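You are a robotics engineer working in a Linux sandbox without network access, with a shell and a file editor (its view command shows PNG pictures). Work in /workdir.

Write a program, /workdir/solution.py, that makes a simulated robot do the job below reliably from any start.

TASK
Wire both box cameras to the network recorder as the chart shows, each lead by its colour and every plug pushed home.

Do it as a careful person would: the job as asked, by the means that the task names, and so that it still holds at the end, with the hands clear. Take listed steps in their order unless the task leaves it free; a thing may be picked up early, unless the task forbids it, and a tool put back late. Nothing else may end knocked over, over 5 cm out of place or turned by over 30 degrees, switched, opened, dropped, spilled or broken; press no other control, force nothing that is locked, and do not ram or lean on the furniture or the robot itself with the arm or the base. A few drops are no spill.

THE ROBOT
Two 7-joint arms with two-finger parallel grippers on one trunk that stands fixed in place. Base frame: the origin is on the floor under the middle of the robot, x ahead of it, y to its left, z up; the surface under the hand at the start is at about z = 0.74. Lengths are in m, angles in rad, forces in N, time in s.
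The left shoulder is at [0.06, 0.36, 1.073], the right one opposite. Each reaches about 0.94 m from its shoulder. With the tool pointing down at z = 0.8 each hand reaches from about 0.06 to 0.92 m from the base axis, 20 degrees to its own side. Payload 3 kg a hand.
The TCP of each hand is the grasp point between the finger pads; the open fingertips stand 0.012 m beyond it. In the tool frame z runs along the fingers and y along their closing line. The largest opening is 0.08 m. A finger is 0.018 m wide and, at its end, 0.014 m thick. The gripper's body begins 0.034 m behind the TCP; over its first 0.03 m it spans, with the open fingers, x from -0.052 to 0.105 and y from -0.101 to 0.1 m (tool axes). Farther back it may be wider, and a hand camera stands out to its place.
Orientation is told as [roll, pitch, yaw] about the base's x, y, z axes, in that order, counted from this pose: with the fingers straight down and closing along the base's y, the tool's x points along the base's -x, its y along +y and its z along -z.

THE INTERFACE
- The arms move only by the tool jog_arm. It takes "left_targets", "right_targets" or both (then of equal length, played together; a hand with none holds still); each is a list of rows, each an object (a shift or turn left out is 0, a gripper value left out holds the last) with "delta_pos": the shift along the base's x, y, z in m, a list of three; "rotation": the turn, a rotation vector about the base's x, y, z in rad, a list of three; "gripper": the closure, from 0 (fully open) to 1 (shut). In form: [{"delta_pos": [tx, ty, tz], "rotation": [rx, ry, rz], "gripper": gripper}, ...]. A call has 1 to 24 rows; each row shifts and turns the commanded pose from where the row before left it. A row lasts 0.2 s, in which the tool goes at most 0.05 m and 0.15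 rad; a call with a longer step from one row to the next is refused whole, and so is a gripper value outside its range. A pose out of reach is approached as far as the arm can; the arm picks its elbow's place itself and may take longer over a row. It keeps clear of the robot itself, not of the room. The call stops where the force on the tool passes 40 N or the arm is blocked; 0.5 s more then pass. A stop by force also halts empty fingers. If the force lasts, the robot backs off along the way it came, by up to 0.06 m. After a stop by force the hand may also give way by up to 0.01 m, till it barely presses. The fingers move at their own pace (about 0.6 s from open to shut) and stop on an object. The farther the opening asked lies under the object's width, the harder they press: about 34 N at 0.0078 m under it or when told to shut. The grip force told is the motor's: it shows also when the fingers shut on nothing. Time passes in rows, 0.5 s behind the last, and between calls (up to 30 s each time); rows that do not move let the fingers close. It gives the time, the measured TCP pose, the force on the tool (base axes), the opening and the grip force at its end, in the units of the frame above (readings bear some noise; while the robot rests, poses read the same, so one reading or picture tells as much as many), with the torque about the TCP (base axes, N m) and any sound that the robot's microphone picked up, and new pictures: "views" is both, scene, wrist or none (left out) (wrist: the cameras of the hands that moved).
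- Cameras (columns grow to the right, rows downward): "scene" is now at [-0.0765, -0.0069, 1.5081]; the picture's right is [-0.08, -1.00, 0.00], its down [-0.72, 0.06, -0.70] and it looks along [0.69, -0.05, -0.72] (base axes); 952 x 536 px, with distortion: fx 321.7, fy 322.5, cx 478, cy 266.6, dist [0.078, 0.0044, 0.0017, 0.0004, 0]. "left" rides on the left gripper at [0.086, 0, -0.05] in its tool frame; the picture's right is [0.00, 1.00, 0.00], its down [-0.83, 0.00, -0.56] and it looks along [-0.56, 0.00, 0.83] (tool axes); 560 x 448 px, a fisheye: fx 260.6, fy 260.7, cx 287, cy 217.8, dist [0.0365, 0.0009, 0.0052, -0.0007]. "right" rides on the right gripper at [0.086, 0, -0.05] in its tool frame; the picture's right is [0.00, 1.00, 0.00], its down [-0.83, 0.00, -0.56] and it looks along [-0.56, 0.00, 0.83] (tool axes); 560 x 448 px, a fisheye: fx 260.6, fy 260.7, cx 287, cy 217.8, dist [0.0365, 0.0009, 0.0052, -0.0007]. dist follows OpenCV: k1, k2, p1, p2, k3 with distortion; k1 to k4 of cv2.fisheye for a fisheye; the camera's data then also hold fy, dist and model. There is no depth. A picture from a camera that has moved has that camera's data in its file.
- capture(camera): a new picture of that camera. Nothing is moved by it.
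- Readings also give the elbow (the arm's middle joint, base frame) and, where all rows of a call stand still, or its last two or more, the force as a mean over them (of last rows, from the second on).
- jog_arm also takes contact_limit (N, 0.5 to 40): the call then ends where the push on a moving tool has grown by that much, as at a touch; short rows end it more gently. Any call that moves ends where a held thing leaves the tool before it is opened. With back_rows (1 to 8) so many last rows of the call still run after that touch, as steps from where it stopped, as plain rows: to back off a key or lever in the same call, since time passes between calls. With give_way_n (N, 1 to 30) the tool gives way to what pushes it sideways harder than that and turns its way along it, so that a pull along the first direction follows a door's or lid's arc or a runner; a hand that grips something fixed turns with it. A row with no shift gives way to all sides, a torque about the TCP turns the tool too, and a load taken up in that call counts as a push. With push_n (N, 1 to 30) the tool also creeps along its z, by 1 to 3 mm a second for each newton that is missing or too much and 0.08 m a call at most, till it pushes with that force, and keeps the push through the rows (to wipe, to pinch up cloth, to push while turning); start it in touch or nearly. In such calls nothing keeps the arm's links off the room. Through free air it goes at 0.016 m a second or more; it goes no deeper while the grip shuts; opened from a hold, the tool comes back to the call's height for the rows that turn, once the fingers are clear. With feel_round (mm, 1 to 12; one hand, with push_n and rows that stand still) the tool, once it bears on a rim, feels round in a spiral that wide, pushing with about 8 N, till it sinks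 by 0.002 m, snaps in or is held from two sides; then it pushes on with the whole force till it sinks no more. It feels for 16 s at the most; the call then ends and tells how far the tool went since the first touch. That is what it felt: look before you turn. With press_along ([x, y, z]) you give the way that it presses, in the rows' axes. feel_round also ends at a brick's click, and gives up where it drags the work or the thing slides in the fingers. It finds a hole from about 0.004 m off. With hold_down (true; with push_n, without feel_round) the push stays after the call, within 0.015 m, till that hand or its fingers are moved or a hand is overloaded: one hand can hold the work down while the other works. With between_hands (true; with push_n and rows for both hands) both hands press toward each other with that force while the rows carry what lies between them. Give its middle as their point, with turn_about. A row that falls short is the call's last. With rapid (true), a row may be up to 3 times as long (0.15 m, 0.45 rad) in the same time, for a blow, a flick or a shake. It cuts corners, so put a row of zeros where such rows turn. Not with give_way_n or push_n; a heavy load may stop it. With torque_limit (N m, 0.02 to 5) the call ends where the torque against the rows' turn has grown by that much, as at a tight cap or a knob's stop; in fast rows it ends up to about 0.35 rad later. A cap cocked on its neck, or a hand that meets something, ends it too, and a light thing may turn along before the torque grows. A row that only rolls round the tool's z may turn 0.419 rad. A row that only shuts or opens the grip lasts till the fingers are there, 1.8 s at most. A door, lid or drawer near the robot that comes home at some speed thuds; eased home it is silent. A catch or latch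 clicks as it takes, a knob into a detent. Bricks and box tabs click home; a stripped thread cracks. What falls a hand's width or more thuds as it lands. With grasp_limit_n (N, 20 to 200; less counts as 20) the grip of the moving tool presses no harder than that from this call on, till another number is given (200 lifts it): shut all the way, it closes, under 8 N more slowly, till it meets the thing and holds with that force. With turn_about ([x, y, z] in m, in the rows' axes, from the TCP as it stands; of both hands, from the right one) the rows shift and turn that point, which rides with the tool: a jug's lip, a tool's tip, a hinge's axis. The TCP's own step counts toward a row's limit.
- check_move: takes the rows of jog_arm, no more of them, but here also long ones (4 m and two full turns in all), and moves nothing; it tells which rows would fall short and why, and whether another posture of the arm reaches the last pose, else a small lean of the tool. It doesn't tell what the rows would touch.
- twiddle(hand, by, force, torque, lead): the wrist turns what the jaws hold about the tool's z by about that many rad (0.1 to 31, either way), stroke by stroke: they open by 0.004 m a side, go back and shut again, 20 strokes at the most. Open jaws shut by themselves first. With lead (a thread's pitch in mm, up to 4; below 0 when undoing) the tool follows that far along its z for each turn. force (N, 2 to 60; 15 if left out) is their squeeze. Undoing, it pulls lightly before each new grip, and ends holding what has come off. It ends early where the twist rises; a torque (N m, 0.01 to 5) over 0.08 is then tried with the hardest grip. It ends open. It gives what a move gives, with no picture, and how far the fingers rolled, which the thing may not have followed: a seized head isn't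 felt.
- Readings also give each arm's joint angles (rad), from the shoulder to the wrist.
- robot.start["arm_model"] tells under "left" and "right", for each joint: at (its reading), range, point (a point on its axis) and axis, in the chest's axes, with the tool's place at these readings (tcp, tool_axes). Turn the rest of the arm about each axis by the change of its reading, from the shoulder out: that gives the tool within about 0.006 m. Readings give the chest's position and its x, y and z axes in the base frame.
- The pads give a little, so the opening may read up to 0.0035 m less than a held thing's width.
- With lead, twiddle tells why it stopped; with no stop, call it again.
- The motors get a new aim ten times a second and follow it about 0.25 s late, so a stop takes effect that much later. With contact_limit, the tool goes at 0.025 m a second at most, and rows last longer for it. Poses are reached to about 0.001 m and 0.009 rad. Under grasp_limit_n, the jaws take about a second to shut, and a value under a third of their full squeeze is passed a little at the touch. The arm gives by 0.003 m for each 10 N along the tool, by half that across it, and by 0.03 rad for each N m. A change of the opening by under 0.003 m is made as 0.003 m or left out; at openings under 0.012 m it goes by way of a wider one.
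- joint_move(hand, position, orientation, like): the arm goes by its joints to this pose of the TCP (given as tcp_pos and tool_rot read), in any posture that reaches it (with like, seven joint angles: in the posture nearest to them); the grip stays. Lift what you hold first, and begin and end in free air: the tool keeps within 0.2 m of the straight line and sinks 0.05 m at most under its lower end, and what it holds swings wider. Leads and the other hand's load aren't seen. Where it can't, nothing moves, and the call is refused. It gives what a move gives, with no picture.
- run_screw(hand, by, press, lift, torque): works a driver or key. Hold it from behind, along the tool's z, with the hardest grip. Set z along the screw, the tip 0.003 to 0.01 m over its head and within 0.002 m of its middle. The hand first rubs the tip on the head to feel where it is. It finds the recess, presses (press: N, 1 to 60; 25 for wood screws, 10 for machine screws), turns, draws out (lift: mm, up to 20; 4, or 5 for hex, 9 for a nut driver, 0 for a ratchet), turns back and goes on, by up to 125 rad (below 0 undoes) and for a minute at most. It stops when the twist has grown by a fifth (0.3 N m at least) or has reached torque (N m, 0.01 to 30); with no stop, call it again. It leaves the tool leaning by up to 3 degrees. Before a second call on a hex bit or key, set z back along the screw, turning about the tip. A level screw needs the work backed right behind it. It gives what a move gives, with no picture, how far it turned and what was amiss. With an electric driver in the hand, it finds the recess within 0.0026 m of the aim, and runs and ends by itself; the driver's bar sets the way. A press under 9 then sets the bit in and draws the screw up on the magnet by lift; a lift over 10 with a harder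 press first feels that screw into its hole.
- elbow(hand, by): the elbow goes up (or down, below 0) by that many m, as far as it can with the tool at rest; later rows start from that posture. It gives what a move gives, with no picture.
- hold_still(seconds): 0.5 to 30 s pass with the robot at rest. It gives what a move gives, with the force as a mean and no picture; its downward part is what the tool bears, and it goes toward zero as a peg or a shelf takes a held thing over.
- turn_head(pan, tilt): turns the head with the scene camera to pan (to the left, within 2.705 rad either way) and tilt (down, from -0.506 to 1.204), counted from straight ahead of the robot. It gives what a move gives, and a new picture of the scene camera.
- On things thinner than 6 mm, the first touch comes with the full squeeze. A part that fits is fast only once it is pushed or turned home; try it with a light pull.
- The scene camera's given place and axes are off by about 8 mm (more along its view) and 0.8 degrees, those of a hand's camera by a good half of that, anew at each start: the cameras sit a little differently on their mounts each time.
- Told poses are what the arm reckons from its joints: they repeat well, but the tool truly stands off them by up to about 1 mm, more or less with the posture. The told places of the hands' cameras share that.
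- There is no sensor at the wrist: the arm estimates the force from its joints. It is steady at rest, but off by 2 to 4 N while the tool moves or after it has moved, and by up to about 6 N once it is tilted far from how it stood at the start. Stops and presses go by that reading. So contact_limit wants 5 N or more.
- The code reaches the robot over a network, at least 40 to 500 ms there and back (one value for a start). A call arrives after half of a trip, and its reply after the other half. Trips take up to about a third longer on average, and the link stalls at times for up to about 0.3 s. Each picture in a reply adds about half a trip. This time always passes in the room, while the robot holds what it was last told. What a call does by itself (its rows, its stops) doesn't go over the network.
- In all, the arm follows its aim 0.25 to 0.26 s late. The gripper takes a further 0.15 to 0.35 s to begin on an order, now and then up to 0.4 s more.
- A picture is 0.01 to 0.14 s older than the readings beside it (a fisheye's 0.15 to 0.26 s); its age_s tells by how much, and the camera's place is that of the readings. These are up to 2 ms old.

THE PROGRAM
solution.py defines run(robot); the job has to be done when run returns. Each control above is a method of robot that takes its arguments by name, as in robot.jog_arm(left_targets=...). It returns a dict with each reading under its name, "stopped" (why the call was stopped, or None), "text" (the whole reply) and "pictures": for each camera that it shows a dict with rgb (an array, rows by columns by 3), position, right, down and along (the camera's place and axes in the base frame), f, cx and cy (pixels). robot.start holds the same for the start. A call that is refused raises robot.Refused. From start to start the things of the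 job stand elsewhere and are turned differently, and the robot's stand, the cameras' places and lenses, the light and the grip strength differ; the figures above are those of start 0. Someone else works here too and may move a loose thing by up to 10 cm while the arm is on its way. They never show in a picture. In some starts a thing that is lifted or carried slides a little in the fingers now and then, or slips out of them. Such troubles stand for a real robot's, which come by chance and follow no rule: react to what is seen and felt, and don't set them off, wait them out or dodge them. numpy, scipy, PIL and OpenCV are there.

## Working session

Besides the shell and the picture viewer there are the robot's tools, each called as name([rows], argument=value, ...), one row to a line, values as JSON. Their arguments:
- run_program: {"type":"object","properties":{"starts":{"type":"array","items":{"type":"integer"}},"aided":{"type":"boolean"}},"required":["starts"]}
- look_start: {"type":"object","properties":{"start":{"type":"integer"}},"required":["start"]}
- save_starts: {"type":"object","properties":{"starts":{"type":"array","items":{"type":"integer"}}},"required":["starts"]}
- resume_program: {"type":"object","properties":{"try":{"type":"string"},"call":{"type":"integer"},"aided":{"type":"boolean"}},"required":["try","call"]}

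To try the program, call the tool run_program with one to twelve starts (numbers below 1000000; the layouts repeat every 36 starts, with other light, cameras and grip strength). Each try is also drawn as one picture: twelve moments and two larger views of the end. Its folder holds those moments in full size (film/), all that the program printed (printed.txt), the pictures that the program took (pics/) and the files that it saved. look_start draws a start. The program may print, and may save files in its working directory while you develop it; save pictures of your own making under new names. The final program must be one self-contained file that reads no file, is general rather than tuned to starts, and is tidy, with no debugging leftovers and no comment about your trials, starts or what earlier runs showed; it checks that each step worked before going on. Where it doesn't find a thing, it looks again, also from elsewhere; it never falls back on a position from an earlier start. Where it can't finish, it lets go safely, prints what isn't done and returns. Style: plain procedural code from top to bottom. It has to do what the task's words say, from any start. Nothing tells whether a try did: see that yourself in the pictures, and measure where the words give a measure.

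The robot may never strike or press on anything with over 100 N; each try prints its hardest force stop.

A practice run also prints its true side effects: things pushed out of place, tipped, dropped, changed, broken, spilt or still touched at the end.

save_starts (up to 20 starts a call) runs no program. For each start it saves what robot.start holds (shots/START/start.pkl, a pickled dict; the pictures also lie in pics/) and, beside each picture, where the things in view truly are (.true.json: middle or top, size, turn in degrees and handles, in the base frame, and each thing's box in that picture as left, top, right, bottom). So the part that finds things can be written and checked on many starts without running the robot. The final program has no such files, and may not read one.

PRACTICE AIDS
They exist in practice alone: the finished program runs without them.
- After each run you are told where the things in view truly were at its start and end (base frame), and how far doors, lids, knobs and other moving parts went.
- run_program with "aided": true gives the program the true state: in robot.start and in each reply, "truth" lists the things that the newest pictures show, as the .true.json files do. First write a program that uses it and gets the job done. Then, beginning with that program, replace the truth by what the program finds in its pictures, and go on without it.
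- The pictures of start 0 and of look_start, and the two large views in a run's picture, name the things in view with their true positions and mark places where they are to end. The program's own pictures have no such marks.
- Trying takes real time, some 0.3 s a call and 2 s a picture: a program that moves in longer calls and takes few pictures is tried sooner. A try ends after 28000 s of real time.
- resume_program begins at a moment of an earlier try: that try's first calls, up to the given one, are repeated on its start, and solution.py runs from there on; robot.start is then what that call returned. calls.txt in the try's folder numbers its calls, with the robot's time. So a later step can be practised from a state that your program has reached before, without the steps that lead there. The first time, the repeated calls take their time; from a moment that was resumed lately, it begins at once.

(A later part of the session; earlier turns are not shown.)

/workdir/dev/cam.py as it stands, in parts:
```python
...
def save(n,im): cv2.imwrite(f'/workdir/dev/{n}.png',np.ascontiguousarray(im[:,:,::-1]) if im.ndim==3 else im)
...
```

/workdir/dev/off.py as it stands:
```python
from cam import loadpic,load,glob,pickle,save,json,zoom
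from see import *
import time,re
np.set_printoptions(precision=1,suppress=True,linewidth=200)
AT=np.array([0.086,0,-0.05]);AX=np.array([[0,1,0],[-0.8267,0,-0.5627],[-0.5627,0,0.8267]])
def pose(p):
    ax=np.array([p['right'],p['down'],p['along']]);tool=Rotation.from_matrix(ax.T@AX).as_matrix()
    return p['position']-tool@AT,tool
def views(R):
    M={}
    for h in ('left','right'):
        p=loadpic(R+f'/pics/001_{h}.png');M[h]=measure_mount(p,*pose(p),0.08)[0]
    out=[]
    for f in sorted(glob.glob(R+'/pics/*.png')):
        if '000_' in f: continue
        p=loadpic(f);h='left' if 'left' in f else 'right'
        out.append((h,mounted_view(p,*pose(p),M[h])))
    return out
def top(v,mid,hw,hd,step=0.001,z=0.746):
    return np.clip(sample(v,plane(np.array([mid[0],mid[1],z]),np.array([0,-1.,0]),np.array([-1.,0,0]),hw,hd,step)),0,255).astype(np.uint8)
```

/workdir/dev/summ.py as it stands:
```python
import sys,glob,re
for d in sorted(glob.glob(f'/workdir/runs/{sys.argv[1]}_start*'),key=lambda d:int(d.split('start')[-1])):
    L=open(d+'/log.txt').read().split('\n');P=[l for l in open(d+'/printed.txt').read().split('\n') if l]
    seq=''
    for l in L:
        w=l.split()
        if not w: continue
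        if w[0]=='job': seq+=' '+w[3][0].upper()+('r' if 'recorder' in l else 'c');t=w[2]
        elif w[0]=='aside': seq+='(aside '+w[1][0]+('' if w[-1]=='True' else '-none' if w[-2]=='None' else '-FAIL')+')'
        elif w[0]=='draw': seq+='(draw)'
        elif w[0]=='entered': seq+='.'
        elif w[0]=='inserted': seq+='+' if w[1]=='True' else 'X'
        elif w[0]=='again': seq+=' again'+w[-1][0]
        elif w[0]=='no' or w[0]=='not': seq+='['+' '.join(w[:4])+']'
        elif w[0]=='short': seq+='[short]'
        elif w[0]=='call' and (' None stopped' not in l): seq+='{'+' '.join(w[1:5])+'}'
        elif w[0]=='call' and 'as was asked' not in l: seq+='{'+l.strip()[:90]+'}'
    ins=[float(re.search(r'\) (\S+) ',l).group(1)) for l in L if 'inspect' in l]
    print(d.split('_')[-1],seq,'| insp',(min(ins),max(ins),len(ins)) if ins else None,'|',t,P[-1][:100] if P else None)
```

run_program(starts=[53,55,57,58,59,60,61,62,63,64,65,66], aided=false)

```text
start 53: the program ran to its end; ended at 362 s after 205 calls; force stops 0; side effects: none; picture: runs/016_start53/film.png
truly, at the start (base frame, m): blue network lead middle [0.574, 0.226, 0.742]; blue network plug middle [0.7, 0.37, 0.746], turned -89.0 degrees; blue network plug middle [0.703, 0.085, 0.746], turned -89.0 degrees; red power lead middle [0.648, 0.086, 0.744]; red power plug middle [0.731, 0.162, 0.746], turned -91.0 degrees; red power plug middle [0.728, 0.007, 0.746], turned -91.0 degrees; yellow network lead middle [0.613, -0.192, 0.742]; yellow network plug middle [0.749, -0.326, 0.746], turned -86.0 degrees; yellow network plug middle [0.731, -0.042, 0.746], turned -86.0 degrees; green power lead middle [0.613, -0.154, 0.743]; green power plug middle [0.681, -0.243,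 0.746], turned -99.0 degrees; green power plug middle [0.705, -0.09, 0.746], turned -99.0 degrees; sensor block middle [0.588, -0.469, 0.75], turned -98.0 degrees
truly, at the end (base frame, m): blue network lead middle [0.651, 0.161, 0.754]; blue network plug middle [0.767, 0.332, 0.78], turned -90.0 degrees; blue network plug middle [0.767, -0.014, 0.78], turned -90.0 degrees; red power lead middle [0.685, 0.214, 0.769]; red power plug middle [0.765, 0.29, 0.78], turned -90.0 degrees; red power plug middle [0.765, 0.136, 0.78], turned -90.0 degrees; yellow network lead middle [0.665, -0.113, 0.754]; yellow network plug middle [0.766, -0.31, 0.78], turned -90.0 degrees; yellow network plug middle [0.766, 0.086, 0.78], turned -90.0 degrees; green power lead middle [0.685, -0.191, 0.768]; green power plug middle [0.765, -0.268, 0.78], turned -90.0 degrees; green power plug middle [0.765, -0.114, 0.78], turned -90.0 degrees; sensor block middle [0.588, -0.469, 0.75], turned -98.0 degrees; sensor cradle middle [0.678, -0.469, 0.749], turned -80.0 degrees; camera board middle [0.778, -0.474, 0.756], turned -90.0 degrees; dome base middle [0.64, -0.598, 0.756], turned -65.0 degrees
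Both cameras are wired.

start 55: the program ran to its end; ended at 280 s after 163 calls; force stops 0; side effects: none; picture: runs/016_start55/film.png
truly, at the start (base frame, m): blue network lead middle [0.563, 0.202, 0.742]; blue network plug middle [0.685, 0.35, 0.746], turned -87.0 degrees; blue network plug middle [0.698, 0.066, 0.746], turned -87.0 degrees; red power lead middle [0.544, 0.149, 0.744]; red power plug middle [0.656, 0.158, 0.746], turned -129.0 degrees; red power plug middle [0.557, 0.038, 0.746], turned -128.0 degrees; yellow network lead middle [0.572, -0.178, 0.742]; yellow network plug middle [0.67, -0.342, 0.746], turned -101.0 degrees; yellow network plug middle [0.725, -0.063, 0.746], turned -101.0 degrees; green power lead middle [0.585, -0.162, 0.743]; green power plug middle [0.684, -0.214, 0.746], turned -74.0 degrees; green power plug middle [0.641, -0.065, 0.746], turned -74.0 degrees; sensor block middle [0.588, -0.469, 0.75], turned -98.0 degrees; sensor cradle middle [0.678, -0.469, 0.749], turned -80.0 degrees; camera board middle [0.778, -0.474, 0.756], turned -90.0 degrees; dome base middle [0.64, -0.598, 0.756], turned -65.0 degrees
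truly, at the end (base frame, m): blue network lead middle [0.651, 0.161, 0.754]; blue network plug middle [0.766, 0.332, 0.78], turned -90.0 degrees; blue network plug middle [0.766, -0.014, 0.78], turned -90.0 degrees; red power lead middle [0.685, 0.213, 0.769]; red power plug middle [0.765, 0.29, 0.78], turned -90.0 degrees; red power plug middle [0.765, 0.136, 0.78], turned -90.0 degrees; yellow network lead middle [0.665, -0.112, 0.755]; yellow network plug middle [0.767, -0.309, 0.78], turned -90.0 degrees; yellow network plug middle [0.766, 0.086, 0.78], turned -90.0 degrees; green power lead middle [0.685, -0.19, 0.771]; green power plug middle [0.765, -0.268, 0.78], turned -90.0 degrees; green power plug middle [0.764, -0.114, 0.781], turned -90.0 degrees; sensor block middle [0.588, -0.469, 0.75], turned -98.0 degrees; sensor cradle middle [0.678, -0.469, 0.749], turned -80.0 degrees; camera board middle [0.778, -0.474, 0.756], turned -90.0 degrees; dome base middle [0.64, -0.598, 0.756], turned -65.0 degrees
Both cameras are wired.

start 57: the program ran to its end; ended at 331 s after 197 calls; force stops 0; side effects: none; picture: runs/016_start57/film.png
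truly, at the start (base frame, m): blue network lead middle [0.524, 0.159, 0.743]; blue network plug middle [0.658, 0.295, 0.746], turned -92.0 degrees; blue network plug middle [0.643, 0.013, 0.747], turned -93.0 degrees; red power lead middle [0.615, 0.023, 0.743]; red power plug middle [0.662, 0.124, 0.746], turned -69.0 degrees; red power plug middle [0.718, -0.02, 0.746], turned -69.0 degrees; yellow network lead middle [0.574, -0.248, 0.742]; yellow network plug middle [0.7, -0.392, 0.746], turned -91.0 degrees; yellow network plug middle [0.703, -0.107, 0.746], turned -91.0 degrees; green power lead middle [0.637, -0.215, 0.743]; green power plug middle [0.66, -0.324, 0.746], turned -124.0 degrees; green power plug middle [0.747, -0.195, 0.746], turned -124.0 degrees; sensor block middle [0.588, -0.519, 0.75], turned -98.0 degrees; sensor cradle middle [0.678, -0.519, 0.749], turned -80.0 degrees; camera board middle [0.778, -0.524, 0.756], turned -90.0 degrees; dome base middle [0.64, -0.648, 0.756], turned -65.0 degrees
truly, at the end (base frame, m): blue network lead middle [0.651, 0.111, 0.754]; blue network plug middle [0.766, 0.282, 0.78], turned -90.0 degrees; blue network plug middle [0.767, -0.064, 0.78], turned -90.0 degrees; red power lead middle [0.685, 0.163, 0.767]; red power plug middle [0.764, 0.24, 0.779], turned -90.0 degrees; red power plug middle [0.765, 0.086, 0.78], turned -90.0 degrees; yellow network lead middle [0.665, -0.162, 0.754]; yellow network plug middle [0.767, -0.36, 0.78], turned -90.0 degrees; yellow network plug middle [0.766, 0.036, 0.78], turned -90.0 degrees; green power lead middle [0.685, -0.241, 0.769]; green power plug middle [0.765, -0.318, 0.78], turned -90.0 degrees; green power plug middle [0.765, -0.164, 0.78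], turned -90.0 degrees; sensor block middle [0.588, -0.519, 0.75], turned -98.0 degrees; sensor cradle middle [0.678, -0.519, 0.749], turned -80.0 degrees; camera board middle [0.778, -0.524, 0.756], turned -90.0 degrees
Both cameras are wired.

start 58: the program ran to its end; ended at 648 s after 358 calls; force stops 1, the hardest at 40 N; side effects: none; picture: runs/016_start58/film.png
truly, at the start (base frame, m): blue network lead middle [0.537, 0.263, 0.742]; blue network plug middle [0.703, 0.357, 0.746], turned -109.0 degrees; blue network plug middle [0.612, 0.087, 0.746], turned -109.0 degrees; red power lead middle [0.617, 0.214, 0.743]; red power plug middle [0.674, 0.31, 0.746], turned -74.0 degrees; red power plug middle [0.716, 0.161, 0.746], turned -74.0 degrees; yellow network lead middle [0.569, -0.17, 0.743]; yellow network plug middle [0.699, -0.309, 0.746], turned -89.0 degrees; yellow network plug middle [0.694, -0.024, 0.746], turned -88.0 degrees; green power lead middle [0.554, -0.114, 0.743]; green power plug middle [0.657, -0.153, 0.746], turned -66.0 degrees; green power plug middle [0.598, -0.01, 0.746], turned -67.0 degrees
truly, at the end (base frame, m): blue network lead middle [0.652, 0.161, 0.753]; blue network plug middle [0.766, 0.332, 0.78], turned -90.0 degrees; blue network plug middle [0.766, -0.014, 0.78], turned -90.0 degrees; red power lead middle [0.684, 0.213, 0.77]; red power plug middle [0.765, 0.29, 0.78], turned -90.0 degrees; red power plug middle [0.765, 0.136, 0.78], turned -90.0 degrees; yellow network lead middle [0.676, -0.132, 0.76]; yellow network plug middle [0.767, -0.31, 0.78], turned -90.0 degrees; yellow network plug middle [0.766, 0.086, 0.78], turned -90.0 degrees; green power lead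 middle [0.687, -0.191, 0.762]; green power plug middle [0.765, -0.268, 0.78], turned -90.0 degrees; green power plug middle [0.765, -0.114, 0.78], turned -90.0 degrees; sensor block middle [0.588, -0.469, 0.75], turned -98.0 degrees; sensor cradle middle [0.678, -0.469, 0.749], turned -80.0 degrees; camera board middle [0.778, -0.474, 0.756], turned -90.0 degrees; dome base middle [0.64, -0.598, 0.756], turned -65.0 degrees
Both cameras are wired.

start 59: the program ran to its end; ended at 353 s after 216 calls; force stops 0; side effects: none; picture: runs/016_start59/film.png
truly, at the start (base frame, m): blue network lead middle [0.522, 0.158, 0.742]; blue network plug middle [0.619, 0.325, 0.746], turned -76.0 degrees; blue network plug middle [0.674, 0.041, 0.746], turned -79.0 degrees; red power lead middle [0.655, 0.263, 0.743]; red power plug middle [0.749, 0.324, 0.746], turned -101.0 degrees; red power plug middle [0.719, 0.171, 0.746], turned -101.0 degrees; yellow network lead middle [0.563, -0.148, 0.742]; yellow network plug middle [0.686, -0.294, 0.746], turned -91.0 degrees; yellow network plug middle [0.693, -0.009, 0.746], turned -91.0 degrees; green power lead middle [0.632, -0.215, 0.743]; green power plug middle [0.743, -0.233, 0.746], turned -55.0 degrees; green power plug middle [0.655, -0.105, 0.746], turned -55.0 degrees; sensor block middle [0.588, -0.469, 0.75], turned -98.0 degrees; sensor cradle middle [0.678, -0.469, 0.749], turned -80.0 degrees
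truly, at the end (base frame, m): blue network lead middle [0.652, 0.161, 0.754]; blue network plug middle [0.766, 0.332, 0.78], turned -90.0 degrees; blue network plug middle [0.767, -0.013, 0.78], turned -90.0 degrees; red power lead middle [0.685, 0.213, 0.768]; red power plug middle [0.765, 0.29, 0.78], turned -90.0 degrees; red power plug middle [0.765, 0.136, 0.78], turned -90.0 degrees; yellow network lead middle [0.665, -0.112, 0.755]; yellow network plug middle [0.767, -0.31, 0.78], turned -90.0 degrees; yellow network plug middle [0.766, 0.086, 0.78], turned -90.0 degrees; green power lead middle [0.685, -0.191, 0.769]; green power plug middle [0.765, -0.268, 0.78], turned -90.0 degrees; green power plug middle [0.765, -0.114, 0.78], turned -90.0 degrees; sensor block middle [0.588, -0.469, 0.75], turned -98.0 degrees; sensor cradle middle [0.678, -0.469, 0.749], turned -80.0 degrees; camera board middle [0.778, -0.474, 0.756], turned -90.0 degrees; dome base middle [0.64, -0.598, 0.756], turned -65.0 degrees
Both cameras are wired.

start 60: the program ran to its end; ended at 301 s after 174 calls; force stops 0; side effects: none; picture: runs/016_start60/film.png
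truly, at the start (base frame, m): blue network lead middle [0.519, 0.244, 0.742]; blue network plug middle [0.688, 0.333, 0.746], turned -110.0 degrees; blue network plug middle [0.588, 0.067, 0.746], turned -111.0 degrees; red power lead middle [0.602, 0.164, 0.743]; red power plug middle [0.672, 0.252, 0.746], turned -83.0 degrees; red power plug middle [0.692, 0.098, 0.746], turned -83.0 degrees; yellow network lead middle [0.483, -0.141, 0.743]; yellow network plug middle [0.58, -0.302, 0.746], turned -105.0 degrees; yellow network plug middle [0.655, -0.027, 0.746], turned -105.0 degrees; green power lead middle [0.531, -0.102, 0.743]; green power plug middle [0.641, -0.121, 0.746], turned -56.0 degrees; green power plug middle [0.554, 0.008, 0.746], turned -56.0 degrees; sensor block middle [0.588, -0.469, 0.75], turned -98.0 degrees; sensor cradle middle [0.678, -0.469, 0.749], turned -80.0 degrees; camera board middle [0.778, -0.474, 0.756], turned -90.0 degrees
truly, at the end (base frame, m): blue network lead middle [0.651, 0.161, 0.754]; blue network plug middle [0.766, 0.332, 0.78], turned -90.0 degrees; blue network plug middle [0.767, -0.013, 0.78], turned -90.0 degrees; red power lead middle [0.685, 0.213, 0.768]; red power plug middle [0.765, 0.29, 0.78], turned -90.0 degrees; red power plug middle [0.765, 0.136, 0.78], turned -90.0 degrees; yellow network lead middle [0.658, -0.116, 0.756]; yellow network plug middle [0.767, -0.31, 0.78], turned -90.0 degrees; yellow network plug middle [0.766, 0.086, 0.78], turned -90.0 degrees; green power lead middle [0.686, -0.191, 0.767]; green power plug middle [0.765, -0.268, 0.779], turned -90.0 degrees; green power plug middle [0.765, -0.114, 0.78], turned -90.0 degrees; sensor block middle [0.588, -0.469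, 0.75], turned -98.0 degrees; sensor cradle middle [0.678, -0.469, 0.749], turned -80.0 degrees; camera board middle [0.778, -0.474, 0.756], turned -90.0 degrees; dome base middle [0.64, -0.598, 0.756], turned -65.0 degrees
Both cameras are wired.

start 61: the program ran to its end; ended at 278 s after 165 calls; force stops 0; side effects: none; picture: runs/016_start61/film.png
truly, at the start (base frame, m): blue network lead middle [0.578, 0.219, 0.742]; blue network plug middle [0.681, 0.38, 0.746], turned -81.0 degrees; blue network plug middle [0.726, 0.099, 0.746], turned -81.0 degrees; red power lead middle [0.586, 0.235, 0.743]; red power plug middle [0.654, 0.324, 0.746], turned -81.0 degrees; red power plug middle [0.678, 0.171, 0.746], turned -81.0 degrees; yellow network lead middle [0.572, -0.185, 0.742]; yellow network plug middle [0.734, -0.287, 0.746], turned -74.0 degrees; yellow network plug middle [0.656, -0.013, 0.746], turned -74.0 degrees; green power lead middle [0.632, -0.151, 0.743]; green power plug middle [0.726, -0.212, 0.746], turned -79.0 degrees; green power plug middle [0.697, -0.06, 0.746], turned -79.0 degrees; sensor block middle [0.588, -0.419, 0.75], turned -98.0 degrees; sensor cradle middle [0.678, -0.419, 0.749], turned -80.0 degrees
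truly, at the end (base frame, m): blue network lead middle [0.652, 0.211, 0.754]; blue network plug middle [0.767, 0.382, 0.78], turned -90.0 degrees; blue network plug middle [0.767, 0.036, 0.78], turned -90.0 degrees; red power lead middle [0.685, 0.263, 0.769]; red power plug middle [0.765, 0.34, 0.78], turned -90.0 degrees; red power plug middle [0.765, 0.186, 0.78], turned -90.0 degrees; yellow network lead middle [0.665, -0.062, 0.755]; yellow network plug middle [0.767, -0.26, 0.78], turned -90.0 degrees; yellow network plug middle [0.767, 0.136, 0.78], turned -90.0 degrees; green power lead middle [0.685, -0.141, 0.77]; green power plug middle [0.765, -0.218, 0.78], turned -90.0 degrees; green power plug middle [0.765, -0.064, 0.78], turned -90.0 degrees; sensor block middle [0.588, -0.419, 0.75], turned -98.0 degrees; sensor cradle middle [0.678, -0.419, 0.749], turned -80.0 degrees; camera board middle [0.778, -0.424, 0.756], turned -90.0 degrees; dome base middle [0.64, -0.548, 0.756], turned -65.0 degrees
Both cameras are wired.

start 62: the program ran to its end; ended at 337 s after 192 calls; force stops 0; side effects: none; picture: runs/016_start62/film.png
truly, at the start (base frame, m): blue network lead middle [0.605, 0.211, 0.742]; blue network plug middle [0.747, 0.336, 0.746], turned -94.0 degrees; blue network plug middle [0.712, 0.054, 0.746], turned -98.0 degrees; red power lead middle [0.592, 0.215, 0.745]; red power plug middle [0.674, 0.282, 0.746], turned -97.0 degrees; red power plug middle [0.672, 0.141, 0.746], turned -89.0 degrees; yellow network lead middle [0.562, -0.131, 0.742]; yellow network plug middle [0.64, -0.306, 0.746], turned -108.0 degrees; yellow network plug middle [0.727, -0.035, 0.746], turned -108.0 degrees;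 green power lead middle [0.55, -0.038, 0.744]; green power plug middle [0.622, -0.123, 0.746], turned -95.0 degrees; green power plug middle [0.637, 0.032, 0.746], turned -96.0 degrees; sensor block middle [0.588, -0.469, 0.75], turned -98.0 degrees
truly, at the end (base frame, m): blue network lead middle [0.651, 0.161, 0.754]; blue network plug middle [0.766, 0.332, 0.78], turned -90.0 degrees; blue network plug middle [0.767, -0.013, 0.78], turned -90.0 degrees; red power lead middle [0.684, 0.213, 0.77]; red power plug middle [0.765, 0.29, 0.78], turned -90.0 degrees; red power plug middle [0.764, 0.136, 0.781], turned -90.0 degrees; yellow network lead middle [0.665, -0.112, 0.755]; yellow network plug middle [0.767, -0.31, 0.78], turned -90.0 degrees; yellow network plug middle [0.766, 0.086, 0.78], turned -90.0 degrees; green power lead middle [0.685, -0.19, 0.769]; green power plug middle [0.765, -0.268, 0.78], turned -90.0 degrees; green power plug middle [0.765, -0.114, 0.78], turned -90.0 degrees; sensor block middle [0.588, -0.469, 0.75], turned -98.0 degrees; sensor cradle middle [0.678, -0.469, 0.749], turned -80.0 degrees; camera board middle [0.778, -0.474, 0.756], turned -90.0 degrees; dome base middle [0.64, -0.598, 0.756], turned -65.0 degrees
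Both cameras are wired.

start 63: the program ran to its end; ended at 321 s after 190 calls; force stops 0; side effects: none; picture: runs/016_start63/film.png
truly, at the start (base frame, m): blue network lead middle [0.606, 0.098, 0.742]; blue network plug middle [0.756, 0.216, 0.746], turned -100.0 degrees; blue network plug middle [0.706, -0.064, 0.746], turned -100.0 degrees; red power lead middle [0.614, 0.062, 0.743]; red power plug middle [0.693, 0.141, 0.746], turned -89.0 degrees; red power plug middle [0.697, -0.014, 0.746], turned -89.0 degrees; yellow network lead middle [0.563, -0.334, 0.742]; yellow network plug middle [0.735, -0.417, 0.746], turned -67.0 degrees; yellow network plug middle [0.626, -0.154, 0.746], turned -68.0 degrees; green power lead middle [0.628, -0.267, 0.743]; green power plug middle [0.711, -0.343, 0.746], turned -89.0 degrees; green power plug middle [0.707, -0.188, 0.746], turned -89.0 degrees; sensor block middle [0.588, -0.569, 0.75], turned -98.0 degrees; sensor cradle middle [0.678, -0.569, 0.749], turned -80.0 degrees; camera board middle [0.778, -0.574, 0.756], turned -90.0 degrees
truly, at the end (base frame, m): blue network lead middle [0.652, 0.061, 0.754]; blue network plug middle [0.766, 0.232, 0.78], turned -90.0 degrees; blue network plug middle [0.767, -0.113, 0.78], turned -90.0 degrees; red power lead middle [0.684, 0.112, 0.77]; red power plug middle [0.765, 0.19, 0.78], turned -89.0 degrees; red power plug middle [0.765, 0.036, 0.78], turned -89.0 degrees; yellow network lead middle [0.665, -0.212, 0.755]; yellow network plug middle [0.767, -0.41, 0.78], turned -90.0 degrees; yellow network plug middle [0.766, -0.013, 0.78], turned -90.0 degrees; green power lead middle [0.685, -0.291, 0.77]; green power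 plug middle [0.765, -0.368, 0.78], turned -90.0 degrees; green power plug middle [0.765, -0.214, 0.78], turned -90.0 degrees; sensor block middle [0.588, -0.569, 0.75], turned -98.0 degrees; sensor cradle middle [0.678, -0.569, 0.749], turned -80.0 degrees
Both cameras are wired.

start 64: the program ran to its end; ended at 275 s after 164 calls; force stops 0; side effects: none; picture: runs/016_start64/film.png
truly, at the start (base frame, m): blue network lead middle [0.523, 0.137, 0.742]; blue network plug middle [0.565, 0.324, 0.746], turned -61.0 degrees; blue network plug middle [0.701, 0.074, 0.746], turned -61.0 degrees; red power lead middle [0.621, 0.109, 0.744]; red power plug middle [0.709, 0.18, 0.746], turned -96.0 degrees; red power plug middle [0.689, 0.01, 0.747], turned -107.0 degrees; yellow network lead middle [0.529, -0.233, 0.742]; yellow network plug middle [0.697, -0.324, 0.746], turned -70.0 degrees; yellow network plug middle [0.6, -0.056, 0.746], turned -70.0 degrees; green power lead middle [0.636, -0.12, 0.743]; green power plug middle [0.693, -0.216, 0.746], turned -106.0 degrees; green power plug middle [0.735, -0.067, 0.746], turned -106.0 degrees; sensor block middle [0.588, -0.469, 0.75], turned -98.0 degrees
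truly, at the end (base frame, m): blue network lead middle [0.651, 0.161, 0.754]; blue network plug middle [0.766, 0.332, 0.78], turned -90.0 degrees; blue network plug middle [0.767, -0.013, 0.78], turned -90.0 degrees; red power lead middle [0.684, 0.213, 0.77]; red power plug middle [0.765, 0.29, 0.78], turned -90.0 degrees; red power plug middle [0.764, 0.136, 0.781], turned -90.0 degrees; yellow network lead middle [0.665, -0.112, 0.755]; yellow network plug middle [0.767, -0.31, 0.78], turned -90.0 degrees; yellow network plug middle [0.766, 0.086, 0.78], turned -90.0 degrees; green power lead middle [0.685, -0.191, 0.77]; green power plug middle [0.765, -0.268, 0.78], turned -90.0 degrees; green power plug middle [0.765, -0.114, 0.78], turned -90.0 degrees; sensor block middle [0.588, -0.469, 0.75], turned -98.0 degrees; sensor cradle middle [0.678, -0.469, 0.749], turned -80.0 degrees; camera board middle [0.778, -0.474, 0.756], turned -90.0 degrees; dome base middle [0.64, -0.598, 0.756], turned -65.0 degrees
Both cameras are wired.

start 65: the program ran to its end; ended at 303 s after 179 calls; force stops 0; side effects: none; picture: runs/016_start65/film.png
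truly, at the start (base frame, m): blue network lead middle [0.505, 0.116, 0.742]; blue network plug middle [0.599, 0.282, 0.746], turned -78.0 degrees; blue network plug middle [0.659, 0.004, 0.746], turned -78.0 degrees; red power lead middle [0.6, 0.14, 0.743]; red power plug middle [0.653, 0.238, 0.746], turned -72.0 degrees; red power plug middle [0.7, 0.091, 0.746], turned -72.0 degrees; yellow network lead middle [0.517, -0.259, 0.743]; yellow network plug middle [0.663, -0.381, 0.746], turned -81.0 degrees; yellow network plug middle [0.622, -0.099, 0.746], turned -82.0 degrees; green power lead middle [0.512, -0.141, 0.743]; green power plug middle [0.595, -0.215, 0.746], turned -86.0 degrees; green power plug middle [0.589, -0.056, 0.746], turned -85.0 degrees; sensor block middle [0.588, -0.519, 0.75], turned -98.0 degrees; sensor cradle middle [0.678, -0.519, 0.749], turned -80.0 degrees; wiring chart middle [0.994, 0.008, 0.873], turned -90.0 degrees
truly, at the end (base frame, m): blue network lead middle [0.652, 0.111, 0.754]; blue network plug middle [0.766, 0.282, 0.78], turned -90.0 degrees; blue network plug middle [0.766, -0.063, 0.781], turned -90.0 degrees; red power lead middle [0.685, 0.164, 0.769]; red power plug middle [0.765, 0.24, 0.78], turned -90.0 degrees; red power plug middle [0.765, 0.086, 0.78], turned -90.0 degrees; yellow network lead middle [0.665, -0.162, 0.755]; yellow network plug middle [0.767, -0.359, 0.78], turned -90.0 degrees; yellow network plug middle [0.766, 0.037, 0.78], turned -90.0 degrees; green power lead middle [0.685, -0.24, 0.769]; green power plug middle [0.765, -0.318, 0.78], turned -90.0 degrees; green power plug middle [0.765, -0.164, 0.78], turned -90.0 degrees; sensor block middle [0.588, -0.519, 0.75],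 turned -98.0 degrees; sensor cradle middle [0.678, -0.519, 0.749], turned -80.0 degrees; camera board middle [0.778, -0.524, 0.756], turned -90.0 degrees
Both cameras are wired.

start 66: the program ran to its end; ended at 297 s after 166 calls; force stops 0; side effects: none; picture: runs/016_start66/film.png
truly, at the start (base frame, m): blue network lead middle [0.516, 0.166, 0.742]; blue network plug middle [0.611, 0.332, 0.746], turned -78.0 degrees; blue network plug middle [0.67, 0.053, 0.746], turned -78.0 degrees; red power lead middle [0.566, 0.183, 0.743]; red power plug middle [0.613, 0.285, 0.746], turned -69.0 degrees; red power plug middle [0.67, 0.14, 0.746], turned -69.0 degrees; yellow network lead middle [0.551, -0.213, 0.742]; yellow network plug middle [0.674, -0.359, 0.746], turned -91.0 degrees; yellow network plug middle [0.681, -0.074, 0.746], turned -92.0 degrees; green power lead middle [0.63, -0.036, 0.744]; green power plug middle [0.682, -0.135, 0.746], turned -108.0 degrees; green power plug middle [0.731, 0.012, 0.746], turned -108.0 degrees; sensor block middle [0.588, -0.469, 0.75], turned -98.0 degrees; sensor cradle middle [0.678, -0.469, 0.749], turned -80.0 degrees; camera board middle [0.778, -0.474, 0.756], turned -90.0 degrees
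truly, at the end (base frame, m): blue network lead middle [0.651, 0.157, 0.754]; blue network plug middle [0.766, 0.332, 0.78], turned -90.0 degrees; blue network plug middle [0.766, -0.013, 0.78], turned -90.0 degrees; red power lead middle [0.685, 0.213, 0.769]; red power plug middle [0.765, 0.29, 0.78], turned -90.0 degrees; red power plug middle [0.765, 0.136, 0.78], turned -90.0 degrees; yellow network lead middle [0.665, -0.112, 0.756]; yellow network plug middle [0.767, -0.309, 0.78], turned -90.0 degrees; yellow network plug middle [0.766, 0.086, 0.78], turned -90.0 degrees; green power lead middle [0.685, -0.19, 0.771]; green power plug middle [0.764, -0.268, 0.781], turned -90.0 degrees; green power plug middle [0.765, -0.114, 0.78], turned -90.0 degrees; sensor block middle [0.588, -0.469, 0.75], turned -98.0 degrees; sensor cradle middle [0.678, -0.469, 0.749], turned -80.0 degrees; camera board middle [0.778, -0.474, 0.756], turned -90.0 degrees; dome base middle [0.64, -0.598, 0.756], turned -65.0 degrees
Both cameras are wired.
```

```bash
cd /workdir/dev; python3 summ.py 016; cat ../runs/016_start58/log.txt | cut -c1-260 | grep -v "^    \(hold\|hole\|entered\|press\|pushed\)"
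```

```text
start53  Gr.+ Gc.+ Rc.+ Rr(draw) Rr.+ Bc.+ Yc(draw) Yc.+ Yr.+ Br(draw) Br(draw) Br.+ | insp (-2.0, 0.5, 8) | 314.1 Both cameras are wired.
start55  Gr.+ Gc.+ Rr.+ Rc.+ Yc.+ Bc.+ Br.+ Yr.+ | insp (-0.9, 0.7, 8) | 232.9 Both cameras are wired.
start57  Gc.+ Gr[no plan at hover] Gr(draw) Gr.+ Rr(aside b) Rr.+ Rc.+ Yc.+ Yr.+ Bc.+ Br.+ | insp (-1.1, 0.2, 8) | 285.7 Both cameras are wired.
start58  Rc.+ Rr.+ Gr.+ Gc.+ Bc.+ Br(aside y) Br.+ Yr.+ againF againF againF againF[short] againF againF againF againF againF againF[short][short] againF againF Yc(draw){call 296 ['right'] None stopped in row 1 (right hand): the force on the tool passed its li} againF againF Yc(draw) Yc.+ | insp (-1.8, 7.1, 120) | 606.0 Both cameras are wired.
start59  Rc(draw) Rc.+ Rr.+ Gr(aside y) Gr.+ Gc(draw) Gc.+ Bc.+ Yc.+ Br(aside y) Br.+ Yr.+ | insp (-1.9, -0.1, 8) | 307.0 Both cameras are wired.
start60  Rr.+ Rc.+ Gr.+ Gc.+ Yc.+ Bc.+ Br.+ Yr(draw) Yr.+ | insp (-1.4, 0.4, 8) | 251.7 Both cameras are wired.
start61  Gr.+ Gc.+ Rr.+ Rc.+ Yc.+ Bc.+ Br.+ Yr.+ | insp (-2.7, -0.5, 8) | 231.3 Both cameras are wired.
start62  Rr.+ Rc.+ Gr.+ Gc.+ Yc.+ Bc(draw) Bc.+ Br(aside y) Br.+ Yr.+ | insp (-0.9, 0.2, 8) | 287.6 Both cameras are wired.
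start63  Gr.+ Gc.+ Rr(aside b-none).+ Rc(aside b-none).+ YcX Yc.+ Bc(draw) Bc.+ Br.+ Yr.+ | insp (-0.7, -0.0, 8) | 277.0 Both cameras are wired.
start64  Gr.+ Gc.+ Rr.+ Rc.+ Bc.+ Br.+ Yc.+ Yr.+ | insp (-0.8, -0.2, 8) | 229.8 Both cameras are wired.
start65  Rc.+ Rr.+ Gr.+ Gc.+ Yc.+ Bc.+ Br.+ Yr.+ againT | insp (-1.4, 1.8, 16) | 234.8 Both cameras are wired.
start66  Rc.+ Rr.+ Gc.+ Gr.+ Br.+ Yc.+ Bc.+ Yr.+ | insp (-0.8, -0.1, 8) | 247.6 Both cameras are wired.
mount left [ 87.   -2.  -54.3] 1.0
mount right [ 89.9   5.4 -54.8] 1.0
recorder guess {'middle': array([0.784 , 0.0135, 0.78  ]), 'yaw': np.float64(0.0), 'score': 0.9066977500915527}
{'recorder': {'middle': array([0.77809354, 0.01124933, 0.78026303]), 'yaw': np.float64(0.0054219279580215995), 'score': 0.82269686460495}, 'white camera': {'middle': array([0.7781191 , 0.31122672, 0.77995283]), 'yaw': np.float64(0.0020312052789522106), 'score'
chart 0.88 [0.978 0.028 0.89 ] [ 0.88  0.   -0.48]
{'blue': [('white camera', 'NET'), ('recorder', 'CH 3')], 'yellow': [('recorder', 'CH 1'), ('grey camera', 'NET')], 'red': [('white camera', '12V'), ('recorder', '12V A')], 'green': [('recorder', '12V B'), ('grey camera', '12V')]}
survey 0 [('blue', [0.612, 0.087], -0.26, 0.72), ('blue', [0.701, 0.359], -0.28, 0.68), ('yellow', [0.692, -0.026], 0.03, 0.88), ('yellow', [0.697, -0.31], 0.0, 0.88), ('red', [0.717, 0.161], 0.26, 0.86), ('red', [0.674, 0.31], 0.28, 0.85), ('green', [0.657, -
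job 9 30.8 red [0.674 0.31  0.746] 0.28 ('white camera', '12V') (0, False, 0, np.float64(0.008154469359961947)) set()
    near [0.6747 0.3097 0.7464] 0.28 0.83
    grasp [0.6708 0.3086 0.7549] [ 0.   -0.2   0.28] 0.0122 40.0
  inserted True
survey 1 [('blue', [0.612, 0.088], -0.29, 0.75), ('blue', [0.702, 0.359], -0.32, 0.67), ('yellow', [0.692, -0.025], 0.03, 0.89), ('yellow', [0.697, -0.31], 0.0, 0.88), ('red', [0.717, 0.161], 0.2, 0.88), ('green', [0.657, -0.154], 0.39, 0.86), ('green', [0.598
job 28 58.2 red [0.717 0.161 0.746] 0.2 ('recorder', '12V A') (0, False, 0, 0) set()
    near [0.7167 0.1608 0.7464] 0.23 0.83
    grasp [0.7128 0.1599 0.7549] [ 0.   -0.21  0.22] 0.0122 39.9
  inserted True
survey 2 [('blue', [0.612, 0.087], -0.29, 0.76), ('blue', [0.702, 0.359], -0.36, 0.6), ('yellow', [0.693, -0.025], 0.04, 0.89), ('yellow', [0.697, -0.31], -0.0, 0.86), ('green', [0.657, -0.154], 0.38, 0.86), ('green', [0.598, -0.011], 0.4, 0.82)]
job 47 85.0 green [ 0.598 -0.011  0.746] 0.4 ('recorder', '12V B') (0, False, 1, np.float64(0.029561986656253883)) {'yellow'}
    near [ 0.5974 -0.0105  0.7464] 0.4 0.83
    grasp [ 0.5937 -0.012   0.7579] [ 0.   -0.2   0.39] 0.012 40.2
  inserted True
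survey 3 [('blue', [0.613, 0.087], -0.28, 0.79), ('blue', [0.702, 0.359], -0.33, 0.69), ('yellow', [0.691, -0.024], -0.09, 0.88), ('yellow', [0.697, -0.31], -0.01, 0.88), ('green', [0.657, -0.156], 0.5, 0.85)]
job 67 115.0 green [ 0.657 -0.156  0.746] 0.5 ('grey camera', '12V') (0, False, 1, 0) {'yellow'}
    near [ 0.657  -0.1558  0.7464] 0.52 0.85
    grasp [ 0.6535 -0.1578  0.7549] [ 0.   -0.21  0.52] 0.012 39.6
  inserted True
survey 5 [('blue', [0.612, 0.087], -0.29, 0.81), ('blue', [0.702, 0.359], -0.4, 0.67), ('yellow', [0.695, -0.024], 0.6, 0.82)]
job 86 143.0 blue [0.702 0.359 0.746] -0.4 ('white camera', 'NET') (0, True, 0, np.float64(0.14103966978179303)) set()
    near [0.7022 0.3575 0.7464] -0.34 0.85
    grasp [0.6984 0.3588 0.7549] [ 0.   -0.21 -0.35] 0.0142 39.1
  inserted True
survey 5 [('blue', [0.612, 0.087], -0.3, 0.82), ('yellow', [0.695, -0.024], 0.6, 0.82)]
job 104 170.8 blue [0.612 0.087 0.746] -0.3 ('recorder', 'CH 3') (0, True, 1, 0) set()
    near [ 0.6972 -0.0235  0.7464] 0.53 0.89
    grasp [ 0.6937 -0.0255  0.7549] [ 0.   -0.21  0.53] 0.014 39.8
  aside yellow [ 0.695 -0.024  0.746] [ 0.593 -0.025  0.744] right True
survey 6 [('blue', [0.612, 0.087], -0.27, 0.76), ('yellow', [0.603, -0.02], 0.49, 0.81)]
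job 121 193.4 blue [0.612 0.087 0.746] -0.27 ('recorder', 'CH 3') (0, True, 0, 0) set()
    near [0.6107 0.0876 0.7464] -0.33 0.9
    grasp [0.6069 0.0889 0.7549] [ 0.   -0.2  -0.33] 0.0142 40.1
  inserted True
survey 7 [('yellow', [0.603, -0.019], 0.49, 0.81)]
job 140 225.6 yellow [ 0.603 -0.019  0.746] 0.49 ('recorder', 'CH 1') (0, True, 0, 0) set()
    near [ 0.6038 -0.0186  0.7464] 0.5 0.89
    grasp [ 0.6003 -0.0205  0.7549] [ 0.   -0.21  0.49] 0.0144 40.0
  inserted True
survey 8 []
  inspect ('white camera', 'NET') -1.5 [0.74 0.74]
  inspect ('white camera', '12V') -1.6 [0.85 0.85]
  inspect ('recorder', 'CH 3') -0.7 [0.83 0.81]
  inspect ('recorder', 'CH 1') -0.6 [0.71 0.69]
  inspect ('recorder', '12V A') -0.8 [0.85 0.83]
  inspect ('recorder', '12V B') -0.0 [0.85 0.85]
  inspect ('grey camera', 'NET') 7.1 [0.   0.01]
  inspect ('grey camera', '12V') 0.3 [0.83 0.83]
  again ('grey camera', 'NET') False
survey 8 []
  inspect ('white camera', 'NET') -1.5 [0.81 0.82]
  inspect ('white camera', '12V') -1.6 [0.86 0.86]
  inspect ('recorder', 'CH 3') -1.2 [0.82 0.85]
  inspect ('recorder', 'CH 1') -0.8 [0.69 0.69]
  inspect ('recorder', '12V A') -1.0 [0.83 0.83]
  inspect ('recorder', '12V B') -0.3 [0.85 0.85]
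  inspect ('grey camera', 'NET') 6.4 [0.   0.01]
  inspect ('grey camera', '12V') 0.3 [0.85 0.86]
  again ('grey camera', 'NET') False
survey 8 []
  inspect ('white camera', 'NET') -1.3 [0.86 0.86]
  inspect ('white camera', '12V') -1.3 [0.86 0.86]
  inspect ('recorder', 'CH 3') -1.3 [0.79 0.81]
  inspect ('recorder', 'CH 1') -1.1 [0.65 0.65]
  inspect ('recorder', '12V A') -1.4 [0.82 0.79]
  inspect ('recorder', '12V B') -0.8 [0.85 0.85]
  inspect ('grey camera', 'NET') 3.1 [0.04 0.03]
  inspect ('grey camera', '12V') 0.1 [0.86 0.86]
  again ('grey camera', 'NET') False
survey 8 []
  inspect ('white camera', 'NET') -1.0 [0.83 0.81]
  inspect ('white camera', '12V') -1.1 [0.86 0.86]
  inspect ('recorder', 'CH 3') -1.1 [0.76 0.78]
  inspect ('recorder', 'CH 1') -0.7 [0.64 0.62]
  inspect ('recorder', '12V A') -1.0 [0.83 0.83]
  inspect ('recorder', '12V B') -0.6 [0.86 0.86]
  inspect ('grey camera', 'NET') 4.6 [0.03 0.03]
  inspect ('grey camera', '12V') 0.2 [0.85 0.85]
  again ('grey camera', 'NET') False
      short right [ 0.7573 -0.3108  0.8301] [ 0.75602135 -0.31029005  0.835     ]
survey 8 []
  inspect ('white camera', 'NET') -0.9 [0.76 0.76]
  inspect ('white camera', '12V') -1.0 [0.86 0.86]
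  inspect ('recorder', 'CH 3') -0.7 [0.79 0.79]
  inspect ('recorder', 'CH 1') -0.5 [0.69 0.69]
  inspect ('recorder', '12V A') -0.7 [0.82 0.83]
  inspect ('recorder', '12V B') -0.5 [0.86 0.86]
  inspect ('grey camera', 'NET') 6.2 [0.03 0.01]
  inspect ('grey camera', '12V') 0.6 [0.86 0.85]
  again ('grey camera', 'NET') False
survey 8 []
  inspect ('white camera', 'NET') -1.6 [0.81 0.81]
  inspect ('white camera', '12V') -1.8 [0.86 0.85]
  inspect ('recorder', 'CH 3') -1.1 [0.82 0.81]
  inspect ('recorder', 'CH 1') -1.2 [0.67 0.64]
  inspect ('recorder', '12V A') -1.4 [0.81 0.81]
  inspect ('recorder', '12V B') -0.3 [0.86 0.86]
  inspect ('grey camera', 'NET') 6.3 [0.01 0.01]
  inspect ('grey camera', '12V') 0.2 [0.86 0.86]
  again ('grey camera', 'NET') False
survey 8 []
  inspect ('white camera', 'NET') -1.2 [0.83 0.82]
  inspect ('white camera', '12V') -1.2 [0.81 0.79]
  inspect ('recorder', 'CH 3') -0.9 [0.78 0.78]
  inspect ('recorder', 'CH 1') -0.7 [0.67 0.67]
  inspect ('recorder', '12V A') -0.9 [0.83 0.83]
  inspect ('recorder', '12V B') -0.4 [0.85 0.86]
  inspect ('grey camera', 'NET') 3.9 [0.06 0.07]
  inspect ('grey camera', '12V') 0.4 [0.86 0.86]
  again ('grey camera', 'NET') False
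survey 8 []
  inspect ('white camera', 'NET') -1.1 [0.79 0.79]
  inspect ('white camera', '12V') -1.2 [0.86 0.86]
  inspect ('recorder', 'CH 3') -1.1 [0.78 0.81]
  inspect ('recorder', 'CH 1') -0.9 [0.62 0.64]
  inspect ('recorder', '12V A') -1.1 [0.82 0.82]
  inspect ('recorder', '12V B') -0.8 [0.85 0.85]
  inspect ('grey camera', 'NET') 6.0 [0.01 0.01]
  inspect ('grey camera', '12V') 0.3 [0.86 0.86]
  again ('grey camera', 'NET') False
survey 8 []
  inspect ('white camera', 'NET') -1.4 [0.81 0.79]
  inspect ('white camera', '12V') -1.5 [0.86 0.86]
  inspect ('recorder', 'CH 3') -0.5 [0.79 0.81]
  inspect ('recorder', 'CH 1') -0.6 [0.74 0.74]
  inspect ('recorder', '12V A') -0.8 [0.85 0.83]
  inspect ('recorder', '12V B') -0.1 [0.83 0.83]
  inspect ('grey camera', 'NET') 6.4 [0.1  0.08]
  inspect ('grey camera', '12V') 0.3 [0.86 0.86]
  again ('grey camera', 'NET') False
survey 8 []
  inspect ('white camera', 'NET') -0.9 [0.82 0.81]
  inspect ('white camera', '12V') -1.0 [0.85 0.85]
  inspect ('recorder', 'CH 3') -0.7 [0.79 0.81]
  inspect ('recorder', 'CH 1') -0.8 [0.69 0.68]
  inspect ('recorder', '12V A') -0.9 [0.83 0.82]
  inspect ('recorder', '12V B') 0.0 [0.86 0.86]
  inspect ('grey camera', 'NET') 7.1 [0.06 0.04]
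  inspect ('grey camera', '12V') 0.5 [0.86 0.86]
  again ('grey camera', 'NET') False
      short right [ 0.753  -0.3098  0.8295] [ 0.75356722 -0.31029078  0.835     ]
survey 8 []
  inspect ('white camera', 'NET') -0.7 [0.86 0.85]
  inspect ('white camera', '12V') -1.0 [0.86 0.85]
  inspect ('recorder', 'CH 3') -1.3 [0.82 0.82]
  inspect ('recorder', 'CH 1') -1.0 [0.69 0.69]
  inspect ('recorder', '12V A') -1.0 [0.83 0.83]
  inspect ('recorder', '12V B') -0.5 [0.79 0.83]
      short left [0.5477 0.2036 0.9765] [0.55 0.2  0.98]
  inspect ('grey camera', 'NET') 6.6 [0.01 0.01]
  inspect ('grey camera', '12V') 0.6 [0.86 0.86]
  again ('grey camera', 'NET') False
survey 8 []
  inspect ('white camera', 'NET') -1.6 [0.79 0.81]
  inspect ('white camera', '12V') -1.8 [0.83 0.83]
  inspect ('recorder', 'CH 3') -0.7 [0.78 0.79]
  inspect ('recorder', 'CH 1') -0.7 [0.72 0.72]
  inspect ('recorder', '12V A') -0.8 [0.81 0.81]
  inspect ('recorder', '12V B') -0.1 [0.86 0.86]
  inspect ('grey camera', 'NET') 0.0 [0. 0.]
  inspect ('grey camera', '12V') 0.1 [0.86 0.86]
  again ('grey camera', 'NET') False
survey 7 [('yellow', [0.772, -0.326], -0.49, 0.53)]
job 291 524.9 yellow [ 0.772 -0.326  0.746] -0.49 ('grey camera', 'NET') (0, True, 0, 0) set()
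    draw right [ 0.716 -0.31   0.754] -0.29 8 -0.25 0.08 152
      call 296 ['right'] None stopped in row 1 (right hand): the force on the tool passed its limit at 40 N (the reading [[1.9, -1.7, 1.3]]
    cable width 0.0028 [0.717, -0.3101, 0.7536]
survey 8 []
  inspect ('white camera', 'NET') -1.0 [0.85 0.81]
  inspect ('white camera', '12V') -1.2 [0.83 0.83]
  inspect ('recorder', 'CH 3') -1.1 [0.76 0.79]
  inspect ('recorder', 'CH 1') -0.9 [0.69 0.69]
  inspect ('recorder', '12V A') -1.1 [0.83 0.81]
  inspect ('recorder', '12V B') -0.4 [0.86 0.85]
  inspect ('grey camera', 'NET') 0.0 [0. 0.]
  inspect ('grey camera', '12V') -0.1 [0.86 0.86]
  again ('grey camera', 'NET') False
survey 8 []
  inspect ('white camera', 'NET') -1.3 [0.83 0.82]
  inspect ('white camera', '12V') -1.4 [0.85 0.85]
  inspect ('recorder', 'CH 3') -0.8 [0.81 0.82]
  inspect ('recorder', 'CH 1') -0.5 [0.69 0.69]
  inspect ('recorder', '12V A') -0.7 [0.81 0.81]
  inspect ('recorder', '12V B') -0.2 [0.85 0.83]
  inspect ('grey camera', 'NET') 0.0 [0. 0.]
  inspect ('grey camera', '12V') 0.2 [0.85 0.85]
  again ('grey camera', 'NET') False
survey 7 [('yellow', [0.77, -0.327], -0.45, 0.78)]
job 323 585.2 yellow [ 0.77  -0.327  0.746] -0.45 ('grey camera', 'NET') (0, True, 0, 0) set()
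    draw right [ 0.665 -0.283  0.754] -0.5 19 -0.75 0.16 472
    cable width 0.0022 [0.6661, -0.2829, 0.7527]
survey 7 [('yellow', [0.633, -0.217], -0.46, 0.69)]
job 334 606.0 yellow [ 0.633 -0.217  0.746] -0.46 ('grey camera', 'NET') (0, True, 0, 0) set()
    near [ 0.6333 -0.2173  0.7464] -0.4 0.9
    grasp [ 0.6296 -0.2158  0.7549] [ 0.   -0.2  -0.39] 0.0142 40.1
  inserted True
survey 8 []
  inspect ('white camera', 'NET') -1.2 [0.81 0.81]
  inspect ('white camera', '12V') -1.5 [0.86 0.86]
  inspect ('recorder', 'CH 3') -0.4 [0.86 0.85]
  inspect ('recorder', 'CH 1') -0.3 [0.71 0.71]
  inspect ('recorder', '12V A') -0.6 [0.81 0.83]
  inspect ('recorder', '12V B') 0.3 [0.85 0.85]
  inspect ('grey camera', 'NET') -0.7 [0.9 0.9]
  inspect ('grey camera', '12V') 0.3 [0.85 0.85]
```

```bash
cd /workdir/dev; sed -n '290,302p' ../runs/016_start58/calls.txt | cut -c1-300; ls ../runs/016_start58/pics | sed -n '30,70p' | tr '\n' ' '; cat tops.py | head -30
```

```text
290 522.5 s jog_arm
291 524.9 s jog_arm
292 527.8 s jog_arm
293 528.9 s jog_arm
294 530.3 s jog_arm
295 531.5 s jog_arm
296 532.4 s jog_arm
297 533.8 s jog_arm
298 537.1 s jog_arm
299 538.1 s jog_arm
300 539.5 s jog_arm
301 541.6 s jog_arm
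302 544.3 s jog_arm
026_left.png 037_left.json 037_left.png 037_right.json 037_right.png 039_left.json 039_left.png 050_left.json 050_left.png 060_left.json 060_left.png 060_right.json 060_right.png 063_right.json 063_right.png 074_right.json 074_right.png 085_left.json 085_left.png 085_right.json 085_right.png 088_right.json 088_right.png 098_right.json 098_right.png 108_left.json 108_left.png 108_right.json 108_right.png 109_left.json 109_left.png 120_left.json 120_left.png 129_left.json 129_left.png 129_right.json 129_right.png 132_right.json 132_right.png 148_left.json 148_left.png # usage: tops.py run name k0 k1 ...  -> top views of survey pairs
import sys
from off import *
R='/workdir/runs/'+sys.argv[1]
log,dev=pickle.load(open(R+'/views.pkl','rb'))
files=sorted(glob.glob(R+'/pics/*.png'))
js={f:json.load(open(f[:-4]+'.json')) for f in files}
used=set()
def getview(e):
    hand,call,fn,pos,v=e
    c=[f for f in files if hand in f and np.linalg.norm(np.array(js[f]['position'])-pos)<2e-4]
    return c
# sequential match
seq=[];idx={'left':0,'right':0};last={}
fl={h:[f for f in files if h in f] for h in idx}
for e in log:
    h=e[0]
    if last.get(h,(None,))[0]==e[1]: seq.append((e,last[h][1]));continue
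    for i in range(idx[h],len(fl[h])):
        if np.linalg.norm(np.array(js[fl[h][i]]['position'])-e[3])<2e-4:
            idx[h]=i+1;last[h]=(e[1],fl[h][i]);seq.append((e,fl[h][i]));break
def V(e,f):
    return {**e[4],'rgb':np.asarray(loadpic(f)['rgb'],np.float32)}
if __name__=='__main__':
    surveys={}
    for e,f in seq:
        if e[2] in('<listcomp>','survey') and e[4]['tcp'][2]>0.93 and e[4]['tcp'][2]<0.99: surveys.setdefault(e[1],{})[e[0]]=V(e,f)
    calls=sorted(surveys);print(calls)
    want=[int(a) for a in sys.argv[3:]] or calls
    y0=dev['recorder']['middle'][1]
```

```bash
cd /workdir; python3 -c "
from PIL import Image
d='runs/016_start58/pics/'
import os
fs=sorted(f for f in os.listdir(d) if f.endswith('right.png'))
print(fs)
a=Image.open(d+'108_right.png');b=Image.open(d+[f for f in fs if int(f[:3])>200][0]);c=Image.open(d+[f for f in fs if int(f[:3])>200][1])
o=Image.new('RGB',(1680,448));o.paste(a,(0,0));o.paste(b,(560,0));o.paste(c,(1120,0));o.save('dev/t.png')"
```

```text
['000_right.png', '001_right.png', '002_right.png', '009_right.png', '013_right.png', '037_right.png', '060_right.png', '063_right.png', '074_right.png', '085_right.png', '088_right.png', '098_right.png', '108_right.png', '129_right.png', '132_right.png', '148_right.png', '151_right.png', '161_right.png', '170_right.png', '191_right.png', '197_right.png', '204_right.png', '210_right.png', '216_right.png', '222_right.png', '229_right.png', '234_right.png', '241_right.png', '247_right.png', '253_right.png', '259_right.png', '265_right.png', '271_right.png', '277_right.png', '283_right.png', '289_right.png', '295_right.png', '301_right.png', '307_right.png', '313_right.png', '318_right.png', '325_right.png', '330_right.png', '337_right.png', '347_right.png', '353_right.png', '359_right.png',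 '364_right.png', '371_right.png', '382_right.png', '383_right.png', '393_right.png', '401_right.png', '407_right.png']
```

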